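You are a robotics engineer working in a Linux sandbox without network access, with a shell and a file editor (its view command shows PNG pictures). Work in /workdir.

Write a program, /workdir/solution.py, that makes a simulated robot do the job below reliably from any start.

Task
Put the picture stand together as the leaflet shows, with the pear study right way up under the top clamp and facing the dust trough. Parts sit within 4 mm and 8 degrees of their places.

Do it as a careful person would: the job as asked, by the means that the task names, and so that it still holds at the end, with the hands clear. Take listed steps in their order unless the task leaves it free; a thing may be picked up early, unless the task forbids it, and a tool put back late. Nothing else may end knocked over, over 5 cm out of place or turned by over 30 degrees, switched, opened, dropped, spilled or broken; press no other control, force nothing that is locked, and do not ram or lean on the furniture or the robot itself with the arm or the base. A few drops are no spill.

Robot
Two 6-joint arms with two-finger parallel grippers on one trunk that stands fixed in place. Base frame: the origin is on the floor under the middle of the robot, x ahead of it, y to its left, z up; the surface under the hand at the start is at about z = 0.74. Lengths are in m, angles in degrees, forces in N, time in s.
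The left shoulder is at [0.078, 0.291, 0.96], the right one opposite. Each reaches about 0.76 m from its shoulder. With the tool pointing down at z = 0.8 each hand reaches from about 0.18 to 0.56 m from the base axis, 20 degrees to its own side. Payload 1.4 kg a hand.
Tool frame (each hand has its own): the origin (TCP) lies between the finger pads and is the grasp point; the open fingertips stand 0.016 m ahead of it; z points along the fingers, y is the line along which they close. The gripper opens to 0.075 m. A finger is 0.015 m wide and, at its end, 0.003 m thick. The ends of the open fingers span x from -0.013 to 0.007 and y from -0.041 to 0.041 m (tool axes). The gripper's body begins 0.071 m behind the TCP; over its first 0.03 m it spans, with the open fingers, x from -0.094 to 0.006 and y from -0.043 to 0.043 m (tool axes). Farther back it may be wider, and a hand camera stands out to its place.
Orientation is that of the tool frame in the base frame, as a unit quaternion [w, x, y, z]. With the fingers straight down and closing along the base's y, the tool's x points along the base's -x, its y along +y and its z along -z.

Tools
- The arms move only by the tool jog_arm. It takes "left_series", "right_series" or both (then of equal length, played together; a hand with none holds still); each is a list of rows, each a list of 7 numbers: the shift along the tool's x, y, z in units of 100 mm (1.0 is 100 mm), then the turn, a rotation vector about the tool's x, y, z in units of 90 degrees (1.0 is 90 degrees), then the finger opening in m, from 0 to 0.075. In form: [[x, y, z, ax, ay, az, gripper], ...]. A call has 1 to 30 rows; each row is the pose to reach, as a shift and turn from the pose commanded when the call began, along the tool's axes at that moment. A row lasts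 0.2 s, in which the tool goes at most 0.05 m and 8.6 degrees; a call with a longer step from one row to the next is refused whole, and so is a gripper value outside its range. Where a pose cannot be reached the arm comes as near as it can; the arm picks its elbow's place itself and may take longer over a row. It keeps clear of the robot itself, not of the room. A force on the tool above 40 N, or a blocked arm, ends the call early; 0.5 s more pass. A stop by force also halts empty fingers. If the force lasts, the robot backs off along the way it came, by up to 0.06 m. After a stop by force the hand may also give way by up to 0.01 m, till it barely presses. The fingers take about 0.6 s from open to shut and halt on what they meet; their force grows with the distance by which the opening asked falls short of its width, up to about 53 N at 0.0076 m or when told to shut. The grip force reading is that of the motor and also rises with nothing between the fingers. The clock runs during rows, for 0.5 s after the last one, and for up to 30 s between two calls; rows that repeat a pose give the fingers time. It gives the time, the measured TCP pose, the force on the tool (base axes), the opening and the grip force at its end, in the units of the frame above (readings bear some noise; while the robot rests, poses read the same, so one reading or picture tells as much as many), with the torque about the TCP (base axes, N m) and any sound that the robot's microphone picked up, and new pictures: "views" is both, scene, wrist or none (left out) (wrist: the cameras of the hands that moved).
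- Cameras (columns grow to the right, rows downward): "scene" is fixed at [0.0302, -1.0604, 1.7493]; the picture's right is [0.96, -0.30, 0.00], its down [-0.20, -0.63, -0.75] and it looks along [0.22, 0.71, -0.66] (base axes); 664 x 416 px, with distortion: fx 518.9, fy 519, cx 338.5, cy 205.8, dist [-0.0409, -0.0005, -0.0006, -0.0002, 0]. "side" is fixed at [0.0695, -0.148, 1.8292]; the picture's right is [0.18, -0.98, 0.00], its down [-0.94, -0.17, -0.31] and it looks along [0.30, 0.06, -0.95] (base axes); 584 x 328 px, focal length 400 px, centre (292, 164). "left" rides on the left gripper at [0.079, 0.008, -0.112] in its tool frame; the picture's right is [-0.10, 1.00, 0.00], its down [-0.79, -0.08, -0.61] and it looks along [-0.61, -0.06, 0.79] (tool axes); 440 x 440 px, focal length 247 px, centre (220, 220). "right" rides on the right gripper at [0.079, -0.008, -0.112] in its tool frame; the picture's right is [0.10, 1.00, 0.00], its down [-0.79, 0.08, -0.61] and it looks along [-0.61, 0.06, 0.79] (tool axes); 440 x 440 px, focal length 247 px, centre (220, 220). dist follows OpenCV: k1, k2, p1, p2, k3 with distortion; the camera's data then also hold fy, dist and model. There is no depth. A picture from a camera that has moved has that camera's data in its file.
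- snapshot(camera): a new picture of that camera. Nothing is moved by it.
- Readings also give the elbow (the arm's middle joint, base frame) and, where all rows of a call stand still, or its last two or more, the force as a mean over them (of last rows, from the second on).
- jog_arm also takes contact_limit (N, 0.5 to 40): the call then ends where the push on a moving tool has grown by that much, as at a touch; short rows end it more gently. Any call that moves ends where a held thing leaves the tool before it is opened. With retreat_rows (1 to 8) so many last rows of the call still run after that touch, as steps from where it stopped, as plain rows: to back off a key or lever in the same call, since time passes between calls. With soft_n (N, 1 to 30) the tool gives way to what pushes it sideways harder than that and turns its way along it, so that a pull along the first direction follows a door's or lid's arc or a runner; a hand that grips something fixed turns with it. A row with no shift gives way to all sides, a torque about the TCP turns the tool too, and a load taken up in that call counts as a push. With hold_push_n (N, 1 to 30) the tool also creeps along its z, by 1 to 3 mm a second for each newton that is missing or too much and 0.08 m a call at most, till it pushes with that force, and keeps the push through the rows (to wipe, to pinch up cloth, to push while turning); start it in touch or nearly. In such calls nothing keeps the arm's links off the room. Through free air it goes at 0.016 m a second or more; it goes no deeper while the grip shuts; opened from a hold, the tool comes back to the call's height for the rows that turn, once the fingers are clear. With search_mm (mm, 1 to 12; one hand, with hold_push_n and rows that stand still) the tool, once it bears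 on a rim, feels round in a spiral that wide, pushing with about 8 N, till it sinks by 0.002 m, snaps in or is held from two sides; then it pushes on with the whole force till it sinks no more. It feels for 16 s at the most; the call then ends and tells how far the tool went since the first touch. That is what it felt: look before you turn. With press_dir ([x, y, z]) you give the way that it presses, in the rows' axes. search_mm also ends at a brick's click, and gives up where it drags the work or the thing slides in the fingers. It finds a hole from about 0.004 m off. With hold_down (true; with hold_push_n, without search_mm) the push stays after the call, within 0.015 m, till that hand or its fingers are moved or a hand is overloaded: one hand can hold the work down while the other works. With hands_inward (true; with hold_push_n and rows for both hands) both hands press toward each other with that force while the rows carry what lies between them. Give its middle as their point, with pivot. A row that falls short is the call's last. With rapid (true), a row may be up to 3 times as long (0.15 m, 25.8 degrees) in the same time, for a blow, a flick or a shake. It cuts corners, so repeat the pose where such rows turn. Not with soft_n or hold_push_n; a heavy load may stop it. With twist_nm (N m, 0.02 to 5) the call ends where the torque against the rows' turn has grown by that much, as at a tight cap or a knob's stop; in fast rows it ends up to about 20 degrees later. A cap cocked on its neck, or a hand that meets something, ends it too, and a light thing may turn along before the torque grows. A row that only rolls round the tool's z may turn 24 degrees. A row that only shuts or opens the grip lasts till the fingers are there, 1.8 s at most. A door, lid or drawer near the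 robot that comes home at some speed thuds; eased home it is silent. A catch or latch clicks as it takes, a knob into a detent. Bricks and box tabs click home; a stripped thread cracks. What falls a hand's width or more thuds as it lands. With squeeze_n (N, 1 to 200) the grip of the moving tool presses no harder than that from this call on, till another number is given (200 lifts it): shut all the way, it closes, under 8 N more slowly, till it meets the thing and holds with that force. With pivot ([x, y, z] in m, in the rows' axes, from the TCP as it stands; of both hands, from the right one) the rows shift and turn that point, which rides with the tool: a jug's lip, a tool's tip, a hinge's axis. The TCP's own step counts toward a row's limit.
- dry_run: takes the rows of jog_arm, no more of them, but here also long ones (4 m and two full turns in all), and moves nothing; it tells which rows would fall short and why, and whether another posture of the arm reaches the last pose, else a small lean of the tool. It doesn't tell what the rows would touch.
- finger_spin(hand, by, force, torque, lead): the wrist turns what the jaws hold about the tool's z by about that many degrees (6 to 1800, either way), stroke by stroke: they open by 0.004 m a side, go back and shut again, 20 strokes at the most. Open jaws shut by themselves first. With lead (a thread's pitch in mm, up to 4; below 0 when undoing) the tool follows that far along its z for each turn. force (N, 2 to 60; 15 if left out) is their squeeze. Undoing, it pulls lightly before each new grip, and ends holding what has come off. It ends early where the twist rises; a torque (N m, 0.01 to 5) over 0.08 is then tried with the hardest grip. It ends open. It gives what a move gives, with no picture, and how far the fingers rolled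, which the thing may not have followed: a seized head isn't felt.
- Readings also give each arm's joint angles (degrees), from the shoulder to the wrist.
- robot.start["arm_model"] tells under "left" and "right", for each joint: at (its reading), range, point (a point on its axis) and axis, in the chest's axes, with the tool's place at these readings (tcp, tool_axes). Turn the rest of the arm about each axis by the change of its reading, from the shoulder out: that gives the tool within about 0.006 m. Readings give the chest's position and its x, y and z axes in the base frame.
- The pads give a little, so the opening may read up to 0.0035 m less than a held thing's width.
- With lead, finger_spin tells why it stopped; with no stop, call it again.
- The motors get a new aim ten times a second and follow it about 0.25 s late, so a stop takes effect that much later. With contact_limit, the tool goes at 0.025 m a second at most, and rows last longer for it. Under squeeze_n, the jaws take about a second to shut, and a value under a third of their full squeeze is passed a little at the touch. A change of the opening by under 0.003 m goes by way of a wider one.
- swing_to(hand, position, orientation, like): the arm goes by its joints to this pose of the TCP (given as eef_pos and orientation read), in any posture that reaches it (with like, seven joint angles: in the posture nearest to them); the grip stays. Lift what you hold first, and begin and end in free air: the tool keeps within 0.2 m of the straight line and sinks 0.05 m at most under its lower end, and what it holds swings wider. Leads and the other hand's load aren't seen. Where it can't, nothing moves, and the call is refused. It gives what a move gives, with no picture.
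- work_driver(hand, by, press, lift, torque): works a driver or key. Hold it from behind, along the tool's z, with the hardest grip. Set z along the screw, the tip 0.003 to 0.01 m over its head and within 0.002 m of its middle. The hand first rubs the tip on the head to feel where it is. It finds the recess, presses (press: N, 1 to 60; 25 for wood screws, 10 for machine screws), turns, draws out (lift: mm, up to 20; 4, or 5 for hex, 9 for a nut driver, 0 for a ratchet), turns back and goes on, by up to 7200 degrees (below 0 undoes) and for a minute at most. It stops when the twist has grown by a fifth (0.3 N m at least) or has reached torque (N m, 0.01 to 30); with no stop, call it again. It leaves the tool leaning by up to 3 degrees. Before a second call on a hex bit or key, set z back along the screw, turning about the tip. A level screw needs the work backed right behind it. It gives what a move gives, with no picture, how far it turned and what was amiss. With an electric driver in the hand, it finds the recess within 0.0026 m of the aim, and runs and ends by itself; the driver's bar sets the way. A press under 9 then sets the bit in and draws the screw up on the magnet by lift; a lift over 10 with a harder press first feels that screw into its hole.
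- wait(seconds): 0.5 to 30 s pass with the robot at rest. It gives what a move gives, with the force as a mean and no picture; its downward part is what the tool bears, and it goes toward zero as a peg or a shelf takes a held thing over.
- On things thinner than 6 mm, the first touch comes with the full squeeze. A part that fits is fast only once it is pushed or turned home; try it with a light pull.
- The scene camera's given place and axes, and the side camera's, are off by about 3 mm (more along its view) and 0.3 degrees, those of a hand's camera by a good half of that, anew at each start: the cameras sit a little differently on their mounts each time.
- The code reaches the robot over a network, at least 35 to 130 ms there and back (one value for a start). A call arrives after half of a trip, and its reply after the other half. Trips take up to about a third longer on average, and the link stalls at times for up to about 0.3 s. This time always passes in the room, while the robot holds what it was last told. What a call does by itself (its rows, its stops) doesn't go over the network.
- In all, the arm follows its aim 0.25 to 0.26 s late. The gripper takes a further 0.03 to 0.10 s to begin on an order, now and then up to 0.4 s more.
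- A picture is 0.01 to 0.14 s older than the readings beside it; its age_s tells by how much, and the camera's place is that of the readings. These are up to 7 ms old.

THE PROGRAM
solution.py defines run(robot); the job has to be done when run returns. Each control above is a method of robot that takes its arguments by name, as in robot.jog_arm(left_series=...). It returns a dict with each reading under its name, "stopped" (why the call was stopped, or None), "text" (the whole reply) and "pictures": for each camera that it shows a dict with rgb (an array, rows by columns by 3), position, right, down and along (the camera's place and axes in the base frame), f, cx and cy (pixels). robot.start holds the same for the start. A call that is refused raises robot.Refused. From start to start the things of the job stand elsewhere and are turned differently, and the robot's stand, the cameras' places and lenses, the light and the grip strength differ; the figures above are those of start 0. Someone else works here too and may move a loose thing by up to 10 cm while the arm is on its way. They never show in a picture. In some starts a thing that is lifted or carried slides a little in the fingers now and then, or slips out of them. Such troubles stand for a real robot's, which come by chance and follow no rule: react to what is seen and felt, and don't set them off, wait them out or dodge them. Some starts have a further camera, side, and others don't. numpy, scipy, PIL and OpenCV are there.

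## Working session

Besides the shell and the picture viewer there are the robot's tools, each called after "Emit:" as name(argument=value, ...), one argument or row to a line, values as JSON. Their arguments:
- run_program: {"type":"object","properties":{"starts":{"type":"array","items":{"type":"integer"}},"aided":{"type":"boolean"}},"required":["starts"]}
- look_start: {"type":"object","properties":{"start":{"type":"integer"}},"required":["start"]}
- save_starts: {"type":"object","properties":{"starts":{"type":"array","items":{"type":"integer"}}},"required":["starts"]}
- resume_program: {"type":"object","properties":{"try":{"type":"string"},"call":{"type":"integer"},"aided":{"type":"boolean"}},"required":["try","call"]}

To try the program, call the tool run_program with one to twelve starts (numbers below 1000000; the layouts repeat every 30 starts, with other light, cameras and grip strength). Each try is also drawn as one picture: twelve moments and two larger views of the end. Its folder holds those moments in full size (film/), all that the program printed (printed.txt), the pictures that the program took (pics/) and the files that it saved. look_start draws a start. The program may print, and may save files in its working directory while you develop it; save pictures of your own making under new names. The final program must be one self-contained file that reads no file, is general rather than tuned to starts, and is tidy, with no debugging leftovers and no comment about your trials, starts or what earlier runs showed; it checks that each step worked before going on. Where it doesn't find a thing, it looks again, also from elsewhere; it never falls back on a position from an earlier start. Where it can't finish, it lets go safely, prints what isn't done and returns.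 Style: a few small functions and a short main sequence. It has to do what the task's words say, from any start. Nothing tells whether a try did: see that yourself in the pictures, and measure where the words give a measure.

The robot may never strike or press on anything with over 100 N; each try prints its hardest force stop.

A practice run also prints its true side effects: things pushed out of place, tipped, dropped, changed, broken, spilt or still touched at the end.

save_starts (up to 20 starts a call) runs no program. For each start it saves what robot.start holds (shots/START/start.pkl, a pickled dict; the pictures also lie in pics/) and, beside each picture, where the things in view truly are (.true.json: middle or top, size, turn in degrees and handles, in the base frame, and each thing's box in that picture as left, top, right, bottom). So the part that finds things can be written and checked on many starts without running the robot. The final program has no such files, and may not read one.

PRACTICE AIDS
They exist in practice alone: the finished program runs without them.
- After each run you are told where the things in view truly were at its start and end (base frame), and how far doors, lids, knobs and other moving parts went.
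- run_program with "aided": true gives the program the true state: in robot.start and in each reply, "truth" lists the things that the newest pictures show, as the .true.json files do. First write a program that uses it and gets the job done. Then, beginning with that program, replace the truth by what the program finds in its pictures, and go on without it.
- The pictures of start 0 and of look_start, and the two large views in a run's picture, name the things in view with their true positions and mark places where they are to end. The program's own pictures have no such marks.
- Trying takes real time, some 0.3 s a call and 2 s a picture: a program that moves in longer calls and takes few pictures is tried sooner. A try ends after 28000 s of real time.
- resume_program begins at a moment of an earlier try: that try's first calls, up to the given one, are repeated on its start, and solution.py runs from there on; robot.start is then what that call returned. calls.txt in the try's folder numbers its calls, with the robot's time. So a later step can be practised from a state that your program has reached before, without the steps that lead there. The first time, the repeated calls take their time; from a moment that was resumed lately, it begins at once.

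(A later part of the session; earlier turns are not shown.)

```bash
cd /workdir && cat src/p4*.py src/p5*.py
```

```text
# ---------------------------------------------------------------- seeing

SPOTS = np.stack(np.meshgrid(np.arange(0.2, 0.64, 4 * MM), np.arange(-0.76, 0.6, 4 * MM), BOARD_TOP + 0.015,
                             indexing="ij"), -1)[:, :, 0]


def lookup(image, uv, *layer):
    index = np.clip(uv + 0.5, 0, np.array(image.shape[:-3:-1]) - 1).astype(int)
    return image[(*layer, index[..., 1], index[..., 0])]


def open_field(eye, arms):
    """The pixels of a camera that no arm covers."""
    field = eye.field()
    for centres, radii in (arm.balls(arm.q, arm.opening) for arm in arms if arm is not eye):
        for centre, radius in zip(apply(inv(eye.camera), centres), radii):
            if centre[2] > 0.4 * norm(centre):
                cv2.circle(field, eye.pixels(centre).astype(int).tolist(), int(radius / centre[2] * eye.focal), 0, -1)
    return cv2.erode(field, np.ones((9, 9), np.uint8), borderValue=0) > 0


class View:
    """A picture from a camera, taken where it is now."""

    def __init__(self, eye, arms, picture):
        self.eye, self.field, self.ignored = eye, open_field(eye, arms), []
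        self.rgb = picture["rgb"].astype(np.float32)
        if "dist" in picture:
            lens = np.c_[np.eye(3, 2) * eye.focal, np.r_[eye.centre, 1]]
            self.rgb = cv2.undistort(self.rgb, lens, np.array(picture["dist"], float))
        smooth = cv2.GaussianBlur(self.rgb, (0, 0), 0.7)
        dx, dy = cv2.Sobel(smooth, -1, 1, 0) / 8, cv2.Sobel(smooth, -1, 0, 1) / 8
        cosine, sine = (dx * dx - dy * dy).sum(-1), (2 * dx * dy).sum(-1)
        contrast = np.sqrt(np.hypot(cosine, sine)) / (smooth.mean(-1) + 40)
        strength, angle = np.clip((contrast - 0.015) / (contrast + 0.04), 0, 1), np.arctan2(sine, cosine)
        layers = [strength * self.field * np.exp(4 * np.cos(angle - k * np.pi / 6) - 4) for k in range(12)]
        self.edges = {0: (255 * np.array(layers)).astype(np.uint8)}

    def agreement(self, poses, points, along, blur):
        """How well edge points lie on like-running edges, for each of their poses in the world."""
        if blur not in self.edges:
            disc = cv2.getStructuringElement(cv2.MORPH_ELLIPSE, (blur | 1, blur | 1))
            layers = np.array([cv2.GaussianBlur(cv2.dilate(layer, disc), (0, 0), 0.5 * blur) for layer in self.edges[0]])
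            self.edges[blur] = ((layers - layers.mean(0)) * self.field).astype(np.int16)
        poses = (inv(self.eye.camera) @ poses).astype(np.float32)
        points, along = apply(poses, points.astype(np.float32)), rotate(poses, along.astype(np.float32))
        run = along[..., :2] * points[..., 2:] - points[..., :2] * along[..., 2:]
        layer = np.round(np.arctan2(run[..., 0], -run[..., 1]) * 12 / np.pi).astype(int) % 12
        return lookup(self.edges[blur], self.eye.pixels(points), layer).mean(-1) / 255

    def outline(self, thing, things):
        """The thing's edge points that should show, and their directions, in the world."""
        shape, pose, camera = thing.shape, thing.pose, self.eye.camera
        points = apply(pose, shape.points + 0.2 * MM * shape.outward)
        uv, onward = self.eye.pixels(apply(inv(camera), np.array([points, points + rotate(pose, shape.along)])))
        spaced, far_enough = norm(onward - uv) > 2.5 * ranks(len(uv)), norm(points - camera[:3, 3]) > 0.065
        shown = np.flatnonzero(lookup(self.field, uv) & spaced & far_enough)
        for other in things:
            shown = shown[~other.hides(camera[:3, 3], points[shown])]
        return apply(pose, shape.points[shown]), rotate(pose, shape.along[shown])

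    def oddness(self, things):
        """Which spots over the table show, and how unlike the bare board or table they look."""
        eye, uv = self.eye.camera[:3, 3], self.eye.pixels(apply(inv(self.eye.camera), SPOTS))
        ground, seen = eye + (SPOTS - eye) * (eye[2] - BOARD_TOP - MM) / (eye[2] - SPOTS[..., 2:]), lookup(self.field, uv)
        for thing in things:
            seen &= ~thing.hides(eye, ground)
        tints = np.log(cv2.remap(self.rgb, uv.astype(np.float32), None, cv2.INTER_LINEAR) + 10)
        tints -= 0.8 * tints.mean(-1, keepdims=True)
        on_board = things[0].distance(ground) < 2 * MM
        for area in (seen & on_board, seen & ~on_board):
            tints[area] -= np.median(tints[area], 0) if area.any() else 0
        return np.array([seen, seen * (np.clip(norm(tints) / 0.1, 0, 1) - 0.5)])

    def misses(self, points, along, reach):
        """Per edge point: pixels to the nearest edge, its weight, and pixels per m of motion."""
        camera = self.eye.camera
        points, along = apply(inv(camera), points), rotate(inv(camera), along)
        run = unit(along[:, :2] * points[:, 2:] - points[:, :2] * along[:, 2:])
        across, steps = run[:, ::-1] * [-1, 1], np.arange(-reach - 1, reach + 1.1, 0.5)
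        line = self.eye.pixels(points)[:, None] + steps[:, None] * across[:, None]
        colours = sum(cv2.remap(self.rgb, (line + k * run[:, None]).astype(np.float32), None, cv2.INTER_CUBIC)
                      for k in (-1, 0, 1)) / 3
        change = norm(colours[:, 2:] - colours[:, :-2])
        before, here, after = change[:, :-2], change[:, 1:-1], change[:, 2:]
        peak = (here >= before) & (here > after) & lookup(self.field, line[:, 2:-2])
        contrast = peak * here / (colours[:, 2:-2].mean(-1) + 40)
        offsets = steps[2:-2] + 0.25 * peak * (before - after) / np.minimum(before - 2 * here + after, -1e-6)
        best = np.arange(len(points)), (contrast / (contrast + 0.15) * np.exp(-(offsets / reach) ** 2)).argmax(1)
        weight = np.clip((contrast[best] - 0.025) / 0.06, 0, 1) / (1 + (3 * offsets[best] / reach) ** 2)
        slope = np.c_[across, -(across * points[:, :2]).sum(1) / points[:, 2]] * self.eye.focal / points[:, 2:]
        return offsets[best], weight, rotate(camera, slope)


def search(score, doubt, blurs, count=500):
    """Narrows a random cloud of small motions down to the one that scores best."""
    root, kept, width = np.linalg.cholesky(doubt), np.zeros((1, 6)), 1.3
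    for blur in blurs:
        picks = kept[RANDOM.integers(len(kept), size=(3, count))]
        cloud = np.vstack([kept, picks[0] + 0.5 * (picks[1] - picks[2]) + width * RANDOM.normal(size=(count, 6))]).clip(-4, 4)
        merit = score(twist(cloud @ root.T), blur) - 0.002 * (cloud ** 2).sum(1)
        kept, width = cloud[np.argsort(-merit)[:25]], width * 0.45
    return root @ kept[0]


def ranks(count):
    """Numbers from 0 to 1 by which a row of points can be thinned out evenly."""
    return np.arange(count) * 0.618034 % 1


def thinned(points, along, count):
    some = np.argsort((ranks(len(points)) + RANDOM.random()) % 1)[:count]
    return points[some], along[some]


def align_eye(view, things, landmarks):
    """Roughly corrects a camera's pose, so that things at known places fit its picture."""
    eye, outlines = view.eye, [view.outline(thing, things) for thing in landmarks]
    points, along = thinned(*map(np.vstack, zip(*outlines)), 200)
    doubt, tool = eye.pose_doubt(), eye.pose
    blurs, count = ((14, 10, 8, 6, 4, 2, 2), 1500) if doubt[3:, 3:].trace() > (1.5 * DEG) ** 2 else ((4, 2, 2), 200)
    if len(points) > 60:
        eye.nudge(search(lambda moves, blur: view.agreement(tool @ inv(tool @ moves), points, along, blur),
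                         doubt, blurs, count))


def align_thing(views, things, thing, slack):
    """Roughly corrects a thing's pose, within its slack."""
    outlines = [(view, *thinned(*view.outline(thing, things), 120)) for view in views]
    outlines, pivot = [outline for outline in outlines if len(outline[1]) > 20], thing.pivot

    def score(moves, blur):
        return np.mean([view.agreement(pivot @ moves @ inv(pivot), *edges, blur) for view, *edges in outlines], 0)

    if outlines:
        thing.nudge(search(score, np.diag(slack ** 2), (8, 6, 4, 2, 2, 0)))


def refine(views, things, priors, fitted=None):
    """Fits hands and things, each drawn to a prior pose as far as its doubt says; gives the doubts left."""
    slots = {node: slice(6 * k, 6 * k + 6) for k, node in enumerate(priors)}
    moved = np.hstack([untwist(inv(node.pivot) @ node.pose @ inv(pose) @ node.pivot) for node, (pose, _) in priors.items()])
    prior = inv(block_diag(*(doubt for _, doubt in priors.values())))
    outlines = [(view, thing, inv(thing.pose), *view.outline(thing, things))
                for view in views for thing in fitted or things if thing not in view.ignored]
    for reach in (4, 3, 2.5, 2, 1.5, 1.5):
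        normal, pull = prior.copy(), -prior @ moved
        for view, thing, undo, points, along in (outline for outline in outlines if len(outline[3])):
            points, along = apply(thing.pose @ undo, points), rotate(thing.pose @ undo, along)
            offsets, weight, slope = view.misses(points, along, reach)
            J = np.zeros((len(points), len(moved)))
            for node, sign in [(view.eye, -1)] + [(node, 1) for node in thing.chain()]:
                if node in slots:
                    back = inv(node.pivot)
                    J[:, slots[node]] += sign * np.c_[rotate(back, slope), np.cross(apply(back, points), rotate(back, slope))]
            normal += J.T @ (J * weight[:, None])
            pull += J.T @ (weight * offsets)
        step = np.linalg.solve(normal, pull)
        moved += step
        for node, slot in slots.items():
            node.nudge(step[slot])
    return {node: inv(normal)[slot, slot] for node, slot in slots.items()}


def edge_weights(views, things, subjects):
    """For each of the subjects' edge points that should show: how well a picture bears it out, and its direction."""
    outlines = [(view, *view.outline(thing, things)) for view in views for thing in subjects]
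    rows = np.vstack([np.c_[view.misses(points, along, 2.5)[1], unit(along)] for view, points, along in outlines if len(points)]
                     + [np.zeros((15, 4))])
    return rows[:, 0], rows[:, 1:]


def support(views, things, subjects):
    return edge_weights(views, things, subjects)[0].mean()


def presence(views, things, subjects):
    """Like support, but for the direction of edges that fares worst: a bar may have moved along itself."""
    weights, along = edge_weights(views, things, subjects)
    runs = rotate(inv(subjects[0].pose), along) ** 2
    return min(weights.mean(), *(weights @ runs + 6) / (runs.sum(0) + 10))


def match(views, things, thing, guess, slack):
    """Fits a thing from a guess; gives how much of its outline then shows, what share, and its pose."""
    thing.put(guess, thing.parent)
    align_thing(views, things, thing, slack)
    refine(views, things, {thing: (guess, np.diag(slack ** 2))}, [thing])
    weights = edge_weights(views, things, [thing])[0]
    return (weights - 0.45).sum(), weights.mean(), thing.pose


def distinct(poses, count):
    """The first few poses that are neither alike nor alike but for half a turn."""
    found = []
    while len(poses) and len(found) < count:
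        found.append(poses[0])
        distance, angle = apart(poses[0], poses)
        poses = poses[(distance > 0.06) | (np.abs(angle - 90) < 70)]
    return found


def likeliest(view, poses, points, along):
    """The poses, best first, in which edge points agree best with a picture."""
    for sample, kept in ((80, 8000), (400, 4000)):
        poses = poses[np.argsort(-view.agreement(poses, *thinned(points, along, sample), 4))[:kept]]
    return poses


def sightings(oddness, corners):
    """Likely places and headings for a box with these corners that lies anywhere on the table."""
    half = np.ptp(corners, axis=0) / 2
    yaws, around, merits = turn(Z, np.arange(0, 180, 4)), SPOTS[:71, :71] - SPOTS[35, 35], []
    for yaw in yaws:
        beyond = (np.abs(rotate(inv(yaw), around)) - half)[..., :2].max(-1)
        inside, rim = beyond < 0, (beyond > 4 * MM) & (beyond < 0.02)
        merits.append(cv2.filter2D(oddness, -1, inside / inside.sum() - 0.7 * rim / rim.sum()))
    yaw, row, column = np.unravel_index(np.argsort(-np.array(merits), None)[:20000], np.shape(merits))
    return distinct(shift(SPOTS[row, column]) @ yaws[yaw], 4)


def dropped(shape, pose, things):
    """The pose in which a shape would come to lie on the things if it were let fall from this one."""
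    body = np.clip(RANDOM.uniform(*shape.bounds + [[-0.01], [0.01]], (2000, 3)), *shape.bounds)
    body = rotate(pose, body[box_distance(shape.boxes, body) == 0])
    levels = np.arange(TABLE_TOP, TABLE_TOP + 0.07, 2 * MM)[:, None]
    columns = (body + pose[:3, 3]) * (X + Y) + levels[..., None] * Z
    ground = np.max([np.where(thing.distance(columns) < 0.9 * MM, levels, TABLE_TOP) for thing in things], (0, 1))
    rise = np.c_[np.ones(len(body)), body[:, 1], -body[:, 0]]
    height, *tilt = linprog(rise.mean(0), -rise, body[:, 2] - ground, bounds=[(0, 1), (-0.5, 0.5), (-0.5, 0.5)]).x
    return twist(np.r_[pose[:2, 3], height, tilt, 0]) @ shift(-pose[:3, 3]) @ pose
# ---------------------------------------------------------------- the parts and how to hold them

PAD, FINGER_ROOM, STAND_OFF, HOVER = 0.007, 0.018, 0.04, 0.01
LIFT, HANDOVER_COST = slide(Z, 0.05), 4


class Part(Thing):
    """A loose thing, with its seat on the foot and the ways in which a hand can hold it.

    tips: the points that meet the stand first; depth: how far it goes down from there;
    slant: its turn about x and y as it does so (degrees); slides: how far it may slide down alone;
    holds: a closing axis, with the values of x, y and z at which the pads may lie. Lengths in mm.
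    """

    def __init__(self, name, shape, weight, seat, depth, tips, slant, holds, symmetry=1, slides=0):
        super().__init__(name, shape)
        self.seats = shift(np.array(seat) * MM) @ turn(Z, np.arange(symmetry) * 360 / symmetry)
        self.depth, self.tips, self.slides = depth * MM, np.array(tips) * MM, slides * MM
        self.weight, self.slant, self.grasp, self.source = weight, np.r_[slant, 0] * DEG, None, None
        squares = {"x": turn(Z, -90), "y": np.eye(4), "z": turn(X, 90)}
        tilts = (turn(Y, np.arange(0, 360, 15))[:, None] @ turn(Z, [0, 180]) @ slide(Z, -PAD)).reshape(-1, 4, 4)
        grasps = np.vstack([shift(np.array(spot) * MM) @ squares[axis] @ tilts
                            for axis, *values in holds for spot in product(*values)])
        balls = hand_balls(self.width(grasps) + FINGER_ROOM)
        self.grasps = grasps[(box_distance(shape.boxes, apply(grasps, balls[..., :3])) - balls[..., 3]).min(-1) > 4 * MM]

    def width(self, grasps):
        """How much of the part lies between the pads."""
        steps = np.arange(-0.026, 0.026, 0.5 * MM)
        inside = box_distance(self.shape.boxes, apply(grasps, np.outer(steps, Y) + PAD * Z)) < 0.1 * MM
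        return 2 * np.abs(steps * inside).max(-1)

    def gripped(self, arm, grasp):
        return -2 * MM < arm.opening - self.width(grasp) < 3 * MM

    def lever(self, grasps):
        """How far the pads are from the part's middle, along each of its axes."""
        return (grasps @ slide(Z, PAD))[..., :3, 3] - self.shape.bounds.mean(0)


def stand_parts():
    """The parts in the leaflet's order."""
    along, heights = (-95, -65, -35, 0, 35, 65, 95), (-10, 25, 55, 85, 115, 145, 178)
    uprights = [Part(f"{side} upright", UPRIGHT, 0.45, (30, y, 52), 36, [(0, 0, -30)], (-4, 4),
                     [(axis, [0], [0], heights) for axis in "xy"], 4) for side, y in (("right", -85), ("left", 85))]
    return uprights + [
        Part("ledge", LEDGE, 1.5, (21, 0, 68), 184, [(9, -85, -10), (9, 85, -10)], (0, -6),
             [("x", [0], along, (-7, 2, 7)), ("z", (-20, 20), along, [0])], slides=77),
        Part("dust trough", TROUGH, 1.1, (-38, 0, 27), 6, [(0, -90, -11), (0, 90, -11)], (0, 2),
             [("x", (-18.5, 0, 18.5), (-75, -35, 0, 35, 75), (8,)), ("y", [0], (-88.5, 88.5), (8,)),
              ("x", [0], (-75, 0, 75), (-8,)), ("z", (-18.5, 18.5), (-75, 0, 75), [0])], 2),
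        Part("pear study", STUDY, 1.2, (8, 0, 135), 8, [(0, -90, -65), (0, 90, -65)], (0, 0),
             [("x", [0], (-70, -35, 0, 35, 70), (-45, 0, 45))]),
        Part("top clamp", CLAMP, 1.3, (21, 0, 200), 42, [(9, -85, 0), (9, 85, 0)], (0, -6),
             [("x", [0], along, (2, 7, 12)), ("z", (-20, 20), (-100, -70, 70, 100), [7])])]


# ---------------------------------------------------------------- planning

def strain(margin, gap):
    """The cost of coming near the arm's limits or near an obstacle."""
    return np.where((margin > 2) & (gap > MM), 6 / np.abs(margin) + 5 * MM / (np.abs(gap) + 1e-9), np.inf)


class Planner:
    """Knows where the arms and things are, and works out grasps, routes and vantage points."""

    def __init__(self, robot):
        self.arms = []
        self.arms += [Arm(robot, name, self.arms) for name in ("left", "right")]
        self.board = Thing("work board", BOARD)
        self.foot = Thing("foot", FOOT, self.board, (20, 0, 0))
        self.parts = stand_parts()
        self.scenery = [Thing("room", ROOM, None, (0, 0, 0)), Thing("leaflet", LEAFLET, self.board, (160, 0, -10))]
        self.scenery[1].local = self.scenery[1].local @ turn(Y, 30)
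        places = RANDOM.uniform([0.28, -0.1, 0.9], [0.42, 0.1, 1.08], (400, 3))
        self.meetings = twist(np.c_[places, Rotation.random(400, RANDOM).as_rotvec()])

    @property
    def things(self):
        return [self.board, self.foot] + [part for part in self.parts if part.local is not None]

    @property
    def stand(self):
        return [thing for thing in self.things if self.foot in thing.chain()]

    def other(self, arm):
        return self.arms[arm is self.arms[0]]

    def seat(self, part, pose):
        return min(self.foot.pose @ part.seats, key=lambda seat: apart(seat, pose)[1])

    def seated(self, part):
        return part.parent is self.foot and np.less(apart(self.seat(part, part.pose), part.pose), (3 * MM, 7)).all()

    def balls(self, arm, q, opening=None, without=()):
        """Balls that fill an arm and what it holds."""
        centres, radii = arm.balls(q, arm.opening if opening is None else opening)
        for part in self.parts:
            if part.parent is arm and part not in without:
                grid = np.array(list(product(*(np.linspace(a, b, int((b - a) / 0.026) + 2) for a, b in part.shape.bounds.T))))
                centres = np.concatenate([centres, apply(arm.true_links(q)[3] @ part.local, grid)], -2)
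                radii = np.r_[radii, np.zeros(len(grid))]
        return centres, radii

    def clearance(self, arm, q, opening=None, without=(), snug=1):
        """The least gap between an arm and all else; gaps at the fingertips count `snug` times."""
        centres, radii = self.balls(arm, q, opening, without)
        distances = [thing.distance(centres) for thing in self.scenery + self.things if thing not in without and not thing.held]
        gap, other = ((np.min(distances, 0) - radii) * np.where(radii < 4 * MM, snug, 1)).min(-1), self.other(arm)
        if other in without:
            return gap
        return np.minimum(gap, ball_gap(centres, radii, *self.balls(other, other.q, None, without)))

    def rate(self, arm, part, tools, opening, alone=True):
        """The cost of each column of tool poses, which the arm is to pass through with a part."""
        q, margin = arm.reach(tools)
        margin, gap = margin.min(0), np.zeros(len(opening))
        fit, without = margin > 2, [part] + [self.other(arm)] * alone
        if fit.any():
            gap[fit] = self.clearance(arm, q[:, fit], opening[fit], without, snug=3).min(0)
        return strain(margin, gap)

    def picking_costs(self, arm, part):
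        tools = part.pose @ part.grasps
        steps = np.array([tools @ slide(Z, -STAND_OFF), tools, slide(Z, 0.05) @ tools])
        return self.rate(arm, part, steps, part.width(part.grasps) + FINGER_ROOM) + 10 * norm(part.lever(part.grasps))

    def placing_costs(self, arm, part, grasps):
        """Costs by release pose and grasp, and those poses; some parts may slide the last bit."""
        costs, releases = [], []
        for seat, short in product(self.foot.pose @ part.seats, np.arange(0, part.slides + MM, 7 * MM)):
            tools = (slide(Z, np.linspace(short, part.depth + 3 * HOVER, 5)) @ seat)[:, None] @ grasps
            steps = np.vstack([tools, tools[:1] @ slide(Z, -0.025)])
            costs.append(self.rate(arm, part, steps, part.width(grasps) + FINGER_ROOM) + 50 * short)
            releases.append(slide(Z, short) @ seat)
        awkward = 15 * norm(grasps[:, None, :3, 3] - part.tips).max(1) + 20 * np.abs(grasps[:, 2, 1])
        return np.array(costs) + awkward, releases

    def meeting_margins(self, arm, grasps):
        return arm.reach(self.meetings[:, None] @ grasps)[1]

    @staticmethod
    def hand_gaps(part, grasps, grasp):
        """The gaps between hands at each of the grasps and a hand at the one grasp."""
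        ones, other = (hand_balls(part.width(g) + FINGER_ROOM) for g in (grasps, grasp))
        return ball_gap(apply(grasps, ones[..., :3]), other[:, 3], apply(grasp, other[:, :3]), other[:, 3])

    def onward_costs(self, arm, part, grasps):
        """What it takes to seat a part from each grasp, by way of the other hand if need be."""
        costs = np.minimum(self.placing_costs(arm, part, grasps)[0].min(0), 4 * HANDOVER_COST)
        theirs = self.placing_costs(self.other(arm), part, part.grasps)[0].min(0) + HANDOVER_COST
        useful = [k for k in np.argsort(theirs)[:25] if theirs[k] < costs.min() + 3]
        mine = self.meeting_margins(arm, grasps) > 8 if useful else None
        for k in useful:
            meet = (mine & (self.meeting_margins(self.other(arm), part.grasps[k]) > 8)).sum(0) > 2
            apart_enough = self.hand_gaps(part, grasps, part.grasps[k]) > 0.016
            costs = np.where(meet & apart_enough, np.minimum(costs, theirs[k]), costs)
        return costs

    def plan_pick(self, part):
        """The best arm and grasp with which to take a part up."""
        options = []
        for arm in self.arms:
            costs = self.picking_costs(arm, part)
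            grasps, costs = part.grasps[costs < np.inf], costs[costs < np.inf]
            if len(grasps):
                costs += self.onward_costs(arm, part, grasps)
                options.append((costs.min(), arm.name, arm, grasps[costs.argmin()]))
        if not options:
            raise Trouble(f"no hand can take the {part.name}")
        log("plan_pick", part.name, [(round(float(o[0]), 1), o[1], describe(o[3])) for o in options])  # DEV
        return min(options)[2:]

    def plan_handover(self, part):
        """Where a held part is to meet the other hand, and that hand's grasp."""
        giver, taker, held = part.parent, self.other(part.parent), inv(part.local)
        gaps = self.hand_gaps(part, part.grasps, held)
        grasps, gaps = part.grasps[gaps > 0.01], gaps[gaps > 0.01]
        q, margin = giver.reach(self.meetings @ held)
        giving = strain(margin, self.clearance(giver, q, without=[taker]) - 0.02)
        costs = giving[:, None] + self.onward_costs(taker, part, grasps) + 10 * norm(part.lever(grasps))
        rough = costs + strain(self.meeting_margins(taker, grasps), gaps)
        meetings, choices = np.unravel_index(np.argsort(rough, None)[:600], rough.shape)
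        tools = self.meetings[meetings] @ grasps[choices]
        costs = costs[meetings, choices] + self.rate(taker, part, np.array([tools, tools @ slide(Z, -STAND_OFF)]),
                                                     part.width(grasps[choices]) + FINGER_ROOM, alone=False)
        if costs.min() == np.inf:
            raise Trouble(f"the hands cannot pass the {part.name}")
        log("plan_handover", part.name, round(costs.min(), 1), describe(grasps[choices[costs.argmin()]]))  # DEV
        return self.meetings[meetings[costs.argmin()]], grasps[choices[costs.argmin()]]

    def route(self, arm, goal):
        """Joint angles along a clear way to the goal, by two waypoints that are bred from random ones."""
        def curves(vias, count):
            t = (1 - np.cos(np.linspace(0, np.pi, count)))[:, None] / 2
            return (1 - t) ** 3 * arm.q + 3 * t * (1 - t) * ((1 - t) * vias[:, :1] + t * vias[:, 1:]) + t ** 3 * goal

        ends = np.minimum(self.clearance(arm, np.array([arm.q, goal])), 0.03) - 2 * MM
        kept = np.array([np.linspace(arm.q, goal, 4)[1:3], [arm.q, goal]])
        for generation, width in enumerate((1, 30, 20, 10) + (50, 35, 25, 15, 5) * 3):
            vias, sizes = kept[RANDOM.integers(len(kept), size=40 if generation else 1)], width * RANDOM.random((1, 2, 1))
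            turned = vias + sizes * RANDOM.normal(size=vias.shape)
            shifted = shift(5 * MM * width * RANDOM.normal(size=(len(vias), 2, 3))) @ arm.links(vias if width < 30 else np.array([arm.q, goal]))[3]
            vias = np.vstack([kept, turned, arm.solve(shifted)[0]])
            vias = np.clip(vias, arm.limits[0] + [0, 0, 24, 2, 14, 2], arm.limits[1] - [0, 0, 10, 2, 14, 2])
            paths = curves(vias, 36)
            steps = norm(np.diff(apply(arm.links(paths)[3], HAND_BALLS[[6, -1], :3]), axis=1)).max(-1)
            gone, gaps = np.c_[np.zeros(len(vias)), steps.cumsum(1)], self.clearance(arm, paths)
            wanted = np.minimum(np.minimum(ends[0] + 0.12 * gone, ends[1] + 0.12 * (gone[:, -1:] - gone)), 0.028)
            lack = (np.maximum(wanted - gaps, 0) / (np.maximum(wanted, 0) + 4 * MM)).max(1)
            order = np.argsort(5 * lack + gone[:, -1] + 10 * np.maximum(wanted - gaps, 0).mean(1))
            kept, lack = vias[order[:5]], lack[order[0]]
            if lack <= 0.02 * generation:
                break
        if lack > 0.2: log("route", arm.name, lack, generation, ends / MM)  # DEV
        if lack > 0.5:
            raise Trouble(f"the {arm.name} arm finds no clear way")
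        span = np.abs(np.diff(curves(kept, 36)[0], axis=0)).max(1).sum()
        return curves(kept, int(span / 5) + 3)[0, 1:]

    def sharpness(self, arm, q, points, steepness=-1):
        """How well the hand's camera would place a group of points, as an information matrix."""
        cameras = arm.true_links(q)[3] @ arm.mount
        eyes = cameras[:, None, :3, 3]
        rays, ranges = unit(points - eyes), norm(points - eyes)
        seen = lookup(open_field(arm, []), arm.pixels(apply(inv(cameras), points))) & (rays[..., 2] < -steepness)
        for thing in self.things:
            seen &= ~thing.hides(eyes, points)
        centres, radii = self.other(arm).balls(self.other(arm).q, self.other(arm).opening)
        depths = rays @ np.swapaxes(centres - eyes, 1, 2)
        crossed = norm(centres - eyes)[:, None] ** 2 - depths ** 2 < (radii + 4 * MM) ** 2
        seen &= ~(crossed & (depths > 0) & (depths < ranges[..., None] + 0.05)).any(-1)
        weights = seen * seen.mean(1, keepdims=True) ** 2 / np.maximum(ranges, 0.2) ** 2 / len(points)
        return weights.sum(1)[:, None, None] * np.eye(3) - np.einsum("np,npi,npj->nij", weights, rays, rays)

    def vantage(self, arm, groups, sweep=(), steepness=0.25):
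        """Joint angles from which a hand sees groups of points best, clear of the other arm's sweep."""
        count, other = int(5000 / (1 - steepness)), self.other(arm)
        aims = twist(np.c_[np.vstack(groups).mean(0) + RANDOM.normal(0, 0.03, (count, 3)),
                           Rotation.random(count, RANDOM).as_rotvec()])
        aims = aims[aims[:, 2, 2] < -steepness]
        cameras = aims @ slide(Z, -RANDOM.uniform(0.18, 0.5, len(aims))) @ turn(X, -24)
        q, margin = arm.reach(cameras @ inv(arm.mount))
        q = np.vstack([arm.q, q[margin > 5][:700]])
        gaps = [self.clearance(arm, q)] + [ball_gap(*self.balls(arm, q), *self.balls(other, step)) for step in sweep]
        q = q[np.min(gaps, 0) > 0.04][:300]
        if not len(q):
            raise Trouble(f"the {arm.name} hand finds no place to look from")
        merit = -0.006 * np.abs(q - arm.q).max(1)
        for points, weight in [(points, 1 / len(groups)) for points in groups] + [(edge_points([self.foot]), 0.3)]:
            known = 0.2 * np.eye(3) + 0.3 * bool(len(sweep)) * self.sharpness(other, other.q[None], points)
            merit += weight * np.linalg.slogdet(known + self.sharpness(arm, q, points, steepness))[1]
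        return q[merit.argmax()]


def edge_points(things, near=None):
    """Some points just outside the things' edges: from all over, or those next to a place."""
    points = np.vstack([apply(thing.pose, thing.shape.points + MM * thing.shape.outward) for thing in things])
    if near is not None:
        points = points[np.argsort(norm(points - near))[:60]]
    return RANDOM.permutation(points)[:30]
```

```bash
cd /workdir && cat src/p6*.py src/p7*.py
```

```text
# ---------------------------------------------------------------- finding things

PARKED, AHEAD = np.array([-60.0, 0, 95, 80, 90, 0]), np.array([0.0, -10, 95, 80, 90, 0])
FAINT, SEEN, SURE = 0.35, 0.43, 0.5  # shares of a thing's edges that the pictures bear out
AT_REST, LYING = spread(0.3, 0.5), spread((4, 5, 1), (0.7, 3, 2))
NEAR = [spread(1, 1), spread(2.5, 1.5)]
IN_HAND = [spread((slip, 1, slip), (0.3, slip, 0.3)) for slip in (1.5, 3, 3, 7, 7)]


class Watcher(Planner):
    """Keeps the poses of hands and things up to date with the cameras."""

    def __init__(self, robot):
        super().__init__(robot)
        self.robot, self.scene = robot, Eye("scene", robot.start["pictures"]["scene"])

    def travel(self, arm, q):
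        if np.abs(q - arm.q).max() > 1.5:
            arm.follow(self.route(arm, q))

    def park(self):
        """Takes the empty hands out of the way; one may have to wait for the other."""
        empty = [arm for arm in self.arms if arm.grip]
        with suppress(Trouble):
            self.travel(empty[0], PARKED)
        for arm in empty[::-1]:
            self.travel(arm, PARKED)

    def photograph(self, eyes):
        reply = self.robot.wait(seconds=0.5)
        for arm in self.arms:
            arm.read(reply)
        return [View(eye, self.arms, self.robot.snapshot(camera=eye.name)["pictures"][eye.name]) for eye in eyes]

    def orient(self, view, unsure=None):
        """Finds a camera's pose from the things at rest; ignores them if they do not show clearly."""
        eye, things, start = view.eye, self.things, view.eye.pose
        landmarks, results = [thing for thing in things if not thing.held and unsure not in thing.chain()], []
        while len(results) < 4 and not any(share > 0.68 for share, _ in results):
            align_eye(view, things, landmarks)
            refine([view], things, {eye: (start, eye.pose_doubt())}, landmarks)
            results.append((support([view], things, landmarks), eye.pose))
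            eye.pose = start
        share, eye.pose = max(results, key=first)
        log("orient", eye.name, np.round([r[0] for r in results], 2), untwist(inv(start) @ eye.pose) / spread(1, 1))  # DEV
        if share < SURE:
            eye.pose, view.ignored = start, landmarks

    def look(self, eyes, subject=None, slacks=NEAR):
        """Takes pictures and fits the hands' poses to them, and a subject's within one of its slacks."""
        views, things = self.photograph(eyes), self.things
        priors = {eye: (eye.pose, eye.pose_doubt()) for eye in eyes}
        for view in views:
            self.orient(view, subject)
        for thing in things[1:]:
            priors[thing] = self.seat(thing, thing.pose) if self.seated(thing) else thing.pose, np.diag(AT_REST ** 2)
        if subject:
            guess = subject.pose
            fits = [(*match(views, things, subject, guess, slack), slack) for slack in slacks]
            *_, pose, slack = max(fits, key=lambda fit: fit[0] - 2 * fit[3][0] / MM)
            log("match", [(int(f[0]), round(float(f[1]), 2)) for f in fits])  # DEV
            subject.put(pose, subject.parent)
            priors[subject] = guess, np.diag(slack ** 2)
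        places = {part: part.local for part in self.parts if part is not subject and not self.seated(part)}
        for node, doubt in refine(views, things, priors).items():
            if node in self.arms:
                node.learn(node.q, node.pose, doubt)
            elif node in places:
                node.local = places[node]
        for view in views:
            view.eye = copy(view.eye)
        keep(self, views, subject)  # DEV
        return views

    def spot_board(self):
        """Tries to find the board, and all that has its place on it, in the scene camera."""
        self.board.put(np.eye(4))
        tops = [(apply(thing.pose, thing.shape.points[top]), thing.shape.along[top])
                for thing in (self.board, self.foot) for top in [thing.shape.outward[:, 2] > 0]]
        poses = twist(RANDOM.uniform([0.3, -0.45, BOARD_TOP, 0, 0, -0.4], [0.6, 0.3, BOARD_TOP, 0, 0, 0.4], (60000, 6)))
        views, slack, results = self.photograph([self.scene]), spread((10, 10, 0.01), (0.001, 0.001, 2)), []
        guesses = distinct(likeliest(views[0], poses, *map(np.vstack, zip(*tops))), 5)
        for _ in range(12):
            self.board.put(guesses.pop() if guesses else max(results, key=first)[1] @ twist(RANDOM.normal(0, slack)))
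            for _ in range(3):
                refine(views, self.things, {self.board: (self.board.pose, np.diag(slack ** 2))})
            results.append((support(views, self.things, self.things), self.board.pose))
        share, self.board.local = max(results, key=first)
        log("board", np.round([r[0] for r in results], 2), untwist(self.board.pose) / spread(1, 1))  # DEV
        return share > 0.6

    def survey(self):
        for k, place in ((0, (105, 220, 34)), (1, (105, 310, 34)), (4, (80, -265, 69))):
            self.parts[k].parent, self.parts[k].local = self.board, shift(np.array(place) * MM)
        for posture in (PARKED, AHEAD) * 2:
            if self.spot_board():
                return self.find()
            for arm in self.arms:
                arm.follow(np.linspace(arm.q, posture, 20))
        raise Trouble("the work board is not to be seen")

    def overview(self):
        """Pictures of the whole work place: two from each free hand and one from the scene camera."""
        patch, views = np.array(list(product(np.linspace(-0.2, 0.1, 6), np.linspace(-0.18, 0.18, 7), [0.03]))), []
        for arm in (arm for arm in self.arms if arm.grip):
            self.park()
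            arm.set_grip(WIDE_OPEN)
            for y in (0.15, 0.3):
                self.travel(arm, self.vantage(arm, [apply(self.board.pose, patch - arm.sign * y * Y)], steepness=0.7))
                views += self.look([arm])
        return views + self.look([self.scene])

    def identify(self, views, doubted, any_way_up):
        """Places the one of the doubted things that fits the pictures best, if any does, and gives it."""
        known = [thing for thing in self.things if set(doubted).isdisjoint(thing.chain())]
        seen, odd = sum(view.oddness(known + self.scenery) for view in views)
        options = [(thing, rest) for thing in doubted for rest in thing.shape.rests[:None if any_way_up else 1]]

        def fit(thing, rest, spot):
            guesses = spot @ shift(RANDOM.normal(0, [3 * MM, 9 * MM, 0])) @ turn(Z, [0, 180]) @ rest @ shift(-thing.shape.bounds.mean(0))
            twin = copy(thing)
            return [(*match(views, known + [twin], twin, dropped(thing.shape, guess, known), np.abs(LYING.reshape(2, 3) @ rest[:3, :3]).ravel()),
                     thing, spot) for guess in guesses]

        fits = sum((fit(thing, rest, spot) for thing, rest in options
                    for spot in sightings(odd / (seen + 0.5), rotate(rest, thing.shape.corners))), [])
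        if fits:
            _, _, pose, thing, spot = max(fits, key=first)
            spot = shift(apply(pose, thing.shape.bounds).mean(0) - spot[:3, 3]) @ spot
            fits += sum((fit(*option, spot) for option in options * 4), [])
            score, share, pose, thing, _ = max(fits, key=first)
            log("identify", thing.name, [(f[3].name[-5:], int(f[0]), round(float(f[1]), 2)) for f in [max(fits, key=first)] + [f for f in sorted(fits, key=first)[::-1] if f[3] is not thing or apart(f[2], pose)[0] > .01 or 10 < apart(f[2], pose)[1] < 190 - 20 * (thing.shape is TROUGH) or f[2][2, 2] * pose[2, 2] < 0][:2]], untwist(pose) / spread(1, 1))  # DEV
            if score > 40 and share > 0.58:
                thing.put(pose, self.board)
                return thing

    def find(self, any_way_up=False):
        """Looks the work place over until the places of the foot and of all parts are known."""
        for attempt in range(3):
            views = self.overview()
            shares = {thing: 0 if thing.local is None else presence(views, self.things, [thing])
                      for thing in [self.foot] + self.parts if thing.parent in (None, self.board)}
            log("presence", [(t.name[-6:], round(float(s), 2)) for t, s in shares.items() if s])  # DEV
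            doubted = [thing for thing in shares if shares[thing] < SURE]
            while found := self.identify(views, doubted, any_way_up or attempt):
                doubted.remove(found)
            keep(self, views)  # DEV
            missing = [thing for thing in doubted if shares[thing] < FAINT]
            if not missing:
                return
        raise Trouble(f"the {missing[0].name} is not to be seen")
# ---------------------------------------------------------------- putting together

class Fitter(Watcher):
    """Takes the parts up and seats them."""

    def move(self, arm, pose):
        self.travel(arm, arm.reach(pose)[0])

    def watch(self, arm, groups, *poses):
        """Brings the other hand to where it sees groups of points while this one goes through poses."""
        sweep = np.vstack([np.linspace(arm.q, arm.reach(pose)[0], 3) for pose in poses])
        self.travel(self.other(arm), self.vantage(self.other(arm), groups, sweep))

    def confirm(self, views, subjects, least=SEEN):
        log("presence", subjects[0].name, round(presence(views, self.things, subjects), 2))  # DEV
        if presence(views, self.things, subjects) < least:
            raise Trouble(f"the {subjects[0].name} is not where it should be")

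    def grasp(self, arm, part, grasp):
        """Closes a hand that stands before a part on it."""
        arm.settle(part.pose @ grasp @ slide(Z, -0.025), 3 * MM)
        arm.settle(part.pose @ grasp, 2 * MM)
        log("grasp error", untwist(inv(part.pose @ grasp) @ arm.pose) / spread(1, 1))  # DEV
        if apart(arm.pose, part.pose @ grasp)[0] > 8 * MM:
            raise Trouble(f"something keeps the fingers off the {part.name}")
        arm.set_grip(0)
        log("closed", arm.opening, untwist(inv(part.pose @ grasp) @ arm.pose) / spread(1, 1))  # DEV
        if not part.gripped(arm, grasp):
            raise Trouble(f"the fingers missed the {part.name}")
        part.put(part.pose, arm)
        part.grasp = grasp
        self.square(part)
        arm.load = part.weight * Z, apply(part.local, part.shape.bounds).mean(0)
        arm.relax()

    @staticmethod
    def square(part):
        """Takes a held part to lie flat between the pads, if it is still there."""
        if not part.gripped(part.parent, part.grasp):
            raise Trouble(f"the {part.name} has left the fingers")
        part.local = twist(untwist(part.local @ part.grasp) * [1, 0, 1, 0, 1, 0]) @ inv(part.grasp)

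    def check_hold(self, part, and_stand=False):
        self.square(part)
        views = self.look(self.arms, part, IN_HAND)
        log("in hand", untwist(part.local @ part.grasp) / spread(1, 1), part.parent.opening)  # DEV
        self.confirm(views, [part])
        if and_stand:
            self.confirm(views, self.stand, FAINT)

    def let_go(self, arm):
        arm.relax()
        arm.grip, arm.load = min(arm.opening + FINGER_ROOM, WIDE_OPEN), NO_LOAD
        arm.relax()
        arm.glide(arm.pose @ slide(Z, -0.025))

    def pick(self, part):
        arm, grasp = self.plan_pick(part)
        self.park()
        arm.set_grip(part.width(grasp) + FINGER_ROOM)
        self.move(arm, part.pose @ grasp @ slide(Z, -STAND_OFF))
        self.watch(arm, [edge_points([part])], part.pose @ grasp, LIFT @ part.pose @ grasp)
        self.confirm(self.look(self.arms, part), [part])
        part.source = part.pose
        self.grasp(arm, part, grasp)
        if not self.entered(part):
            arm.glide(LIFT @ arm.pose, 0.008)
            self.check_hold(part)

    def hand_over(self, part):
        giver, taker = part.parent, self.other(part.parent)
        meeting, grasp = self.plan_handover(part)
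        self.move(giver, meeting @ inv(part.local))
        taker.set_grip(part.width(grasp) + FINGER_ROOM)
        self.watch(giver, [edge_points([part])], giver.pose)
        self.check_hold(part)
        self.move(taker, part.pose @ grasp @ slide(Z, -STAND_OFF))
        self.look([taker])
        self.grasp(taker, part, grasp)
        self.let_go(giver)

    def misfit(self, part):
        """Where the part's tips are, as seen from where they first meet the stand."""
        return apply(part.pose, part.tips) - apply(slide(Z, part.depth) @ self.seat(part, part.pose), part.tips)

    def entered(self, part):
        aside, sunk = norm(self.misfit(part)[:, :2]), -self.misfit(part)[:, 2]
        return aside.max() < 0.01 and sunk.mean() > min(0.45 * part.depth, 5 * MM) and sunk.min() > 0.4 * sunk.mean()

    def lean(self, part):
        """How far the tops of the uprights are off their places, if the part goes over them."""
        tops = [(upright.pose - self.seat(upright, upright.pose)) @ np.r_[UPRIGHT.bounds[1] * Z, 1] for upright in self.parts[:2]]
        return np.mean(tops, 0)[:3] * (X + Y) * (part.shape in (LEDGE, CLAMP))

    def tools(self, part, offsets, slants=0):
        """Tool poses that hold a part's tips at offsets from where they meet the stand, more or less aslant."""
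        tip = shift(part.tips.mean(0))
        moves = twist(np.concatenate(np.broadcast_arrays(offsets, np.multiply.outer(slants, part.slant)), -1))
        return slide(Z, part.depth) @ self.seat(part, part.pose) @ tip @ moves @ inv(part.local @ tip)

    def line_up(self, part, release):
        """Brings a part over its seat, and the other hand to where it can watch."""
        self.move(part.parent, slide(Z, part.depth + 3 * HOVER) @ self.seat(part, release) @ inv(part.local))
        openings = np.vstack([edge_points(self.stand, tip) for tip in apply(part.pose, part.tips)])
        self.watch(part.parent, [edge_points([part]), openings], release @ inv(part.local))
        self.check_hold(part, and_stand=True)

    def feel_in(self, part):
        """Sets a part down aslant beside its place, wags it across till it drops in, and rights it."""
        arm, aside = part.parent, -3 * MM * np.array([1, bool(part.slant[0]), 0])
        arm.settle(self.tools(part, aside + HOVER * Z, 1), points=apply(part.local, part.tips))
        log("before look", self.misfit(part).ravel() / MM)  # DEV
        self.check_hold(part, and_stand=True)
        middle = self.lean(part)
        log("after look", self.misfit(part).ravel() / MM, "lean", middle / MM)  # DEV
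        arm.settle(self.tools(part, middle + aside + 5 * MM * Z, 1), points=apply(part.local, part.tips))
        arm.glide(self.tools(part, middle + aside - MM * Z, 1), 2 * MM)
        log("touch", self.misfit(part).ravel() / MM)  # DEV
        t = np.linspace(0, 1, 25)[:, None]
        self.rub(part, middle + aside * (1 - 2 * t) + 3 * MM * Y * np.sin(6 * np.pi * t) - MM * Z, 1)
        log("swept", self.misfit(part).ravel() / MM)  # DEV
        t, sunk = t[::2], max(-self.misfit(part)[:, 2].mean(), MM)
        depths = np.minimum(sunk + t * min(2 * sunk, 0.01), part.depth)
        self.rub(part, middle - aside * (1 - t) + MM * Y * np.sin(4 * np.pi * t) - depths * Z, 1 - t[:, 0])
        log("righted", self.misfit(part).ravel() / MM)  # DEV

    def rub(self, part, offsets, slants=0, press=2):
        """Moves a part's tips through offsets, pressing them down (N) and pushing them along."""
        push = press * (rotate(part.pose, 0.5 * unit(np.gradient(offsets, axis=0) * (X + Y))) - Z)
        path = part.parent.reach(self.tools(part, offsets, slants))[0]
        part.parent.follow(path, push, apply(part.local, part.tips).mean(0))

    def enter(self, part):
        for _ in range(4):
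            self.feel_in(part)
            self.check_hold(part)
            log("seen", self.misfit(part).ravel() / MM, untwist(inv(self.seat(part, part.pose)) @ part.pose)[3:] / DEG)  # DEV
            if self.entered(part):
                return
            part.parent.glide(slide(Z, 0.015) @ part.parent.pose, 5 * MM)
        raise Trouble(f"the {part.name} does not go in")

    def lower(self, part, short):
        """Lowers a part that has entered, in stages, easing off where it binds."""
        arm, bottom = part.parent, short - part.depth
        for _ in range(3 + int(-bottom / 0.025)):
            height = max(self.misfit(part)[:, 2].mean() - 0.025, bottom)
            arm.glide(self.tools(part, height * Z), 4 * MM, push=-Z * (height == -part.depth), at=apply(part.local, part.tips).mean(0))
            log("down", self.misfit(part).ravel() / MM, "wanted", round(height / MM))  # DEV
            if self.misfit(part)[:, 2].max() > height + 7 * MM:
                arm.relax()
                self.square(part)
                self.look(self.arms, part, IN_HAND)
            elif height == bottom:
                return

    def place(self, part, release):
        arm, short = part.parent, round((release - self.seat(part, release))[2, 3], 3)
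        if not self.entered(part):
            self.line_up(part, release)
            self.enter(part)
        self.lower(part, short)
        part.put(self.seat(part, release), self.foot)
        self.let_go(arm)
        self.check_seat(arm, part)

    def check_seat(self, arm, part):
        """Looks whether a part that has left a hand is in its seat, is stuck above it or has gone."""
        self.watch(arm, [edge_points([part])], arm.pose)
        views = self.look(self.arms, part, [AT_REST])
        seat, seated = self.seat(part, part.pose), support(views, self.things, [part])
        guesses = slide(Z, np.arange(0, part.depth + 4 * MM, 4 * MM)) @ seat
        _, share, pose = max((match(views, self.things, part, guess, NEAR[1]) for guess in guesses), key=first)
        log("seated", round(seated, 2), round(share, 2), untwist(inv(seat) @ pose) / spread(1, 1), "foot", untwist(self.foot.local) / spread(1, 1))  # DEV
        part.put(seat if seated > 0.8 * share else pose, self.foot)
        if max(seated, share) < SURE:
            part.put(part.source, self.board)
            self.find(any_way_up=True)

    def step(self, part):
        """Does what comes next for a part."""
        if not part.held:
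            return self.pick(part)
        costs, releases = self.placing_costs(part.parent, part, inv(part.local)[None])
        log("placing cost", costs.min())  # DEV
        if not self.entered(part):
            self.travel(self.other(part.parent), PARKED)
            if costs.min() > 3 * HANDOVER_COST:
                return self.hand_over(part)
        self.place(part, releases[costs.argmin()])

    def recover(self, part):
        """Gets the hands clear after a trouble and looks for everything anew; a held part stays held."""
        holder = part.parent if part.held else None
        for arm in sorted(self.arms, key=lambda arm: arm is holder):
            with suppress(Trouble):
                if arm is holder and part.gripped(arm, part.grasp):
                    arm.glide(LIFT @ arm.pose, 4 * MM)
                else:
                    self.let_go(arm)
        fallen = holder and holder.grip
        if fallen and norm(self.misfit(part)[:, :2]).max() < 0.02:
            part.put(self.seat(part, part.pose), self.foot)
            self.check_seat(holder, part)
        elif fallen:
            part.put(part.source, self.board)
        self.find(any_way_up=fallen)

    def fit(self, part):
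        for _ in range(14):
            if self.seated(part):
                return
            try:
                self.step(part)
            except Trouble as trouble:
                print(f"Looking again: {trouble}.")
                log("TROUBLE", trouble)  # DEV
                self.recover(part)
        raise Trouble(f"the {part.name} could not be seated")


def run(robot):
    fitter = Fitter(robot)
    fitter.survey()
    for part in fitter.parts:
        fitter.fit(part)
    fitter.park()
```

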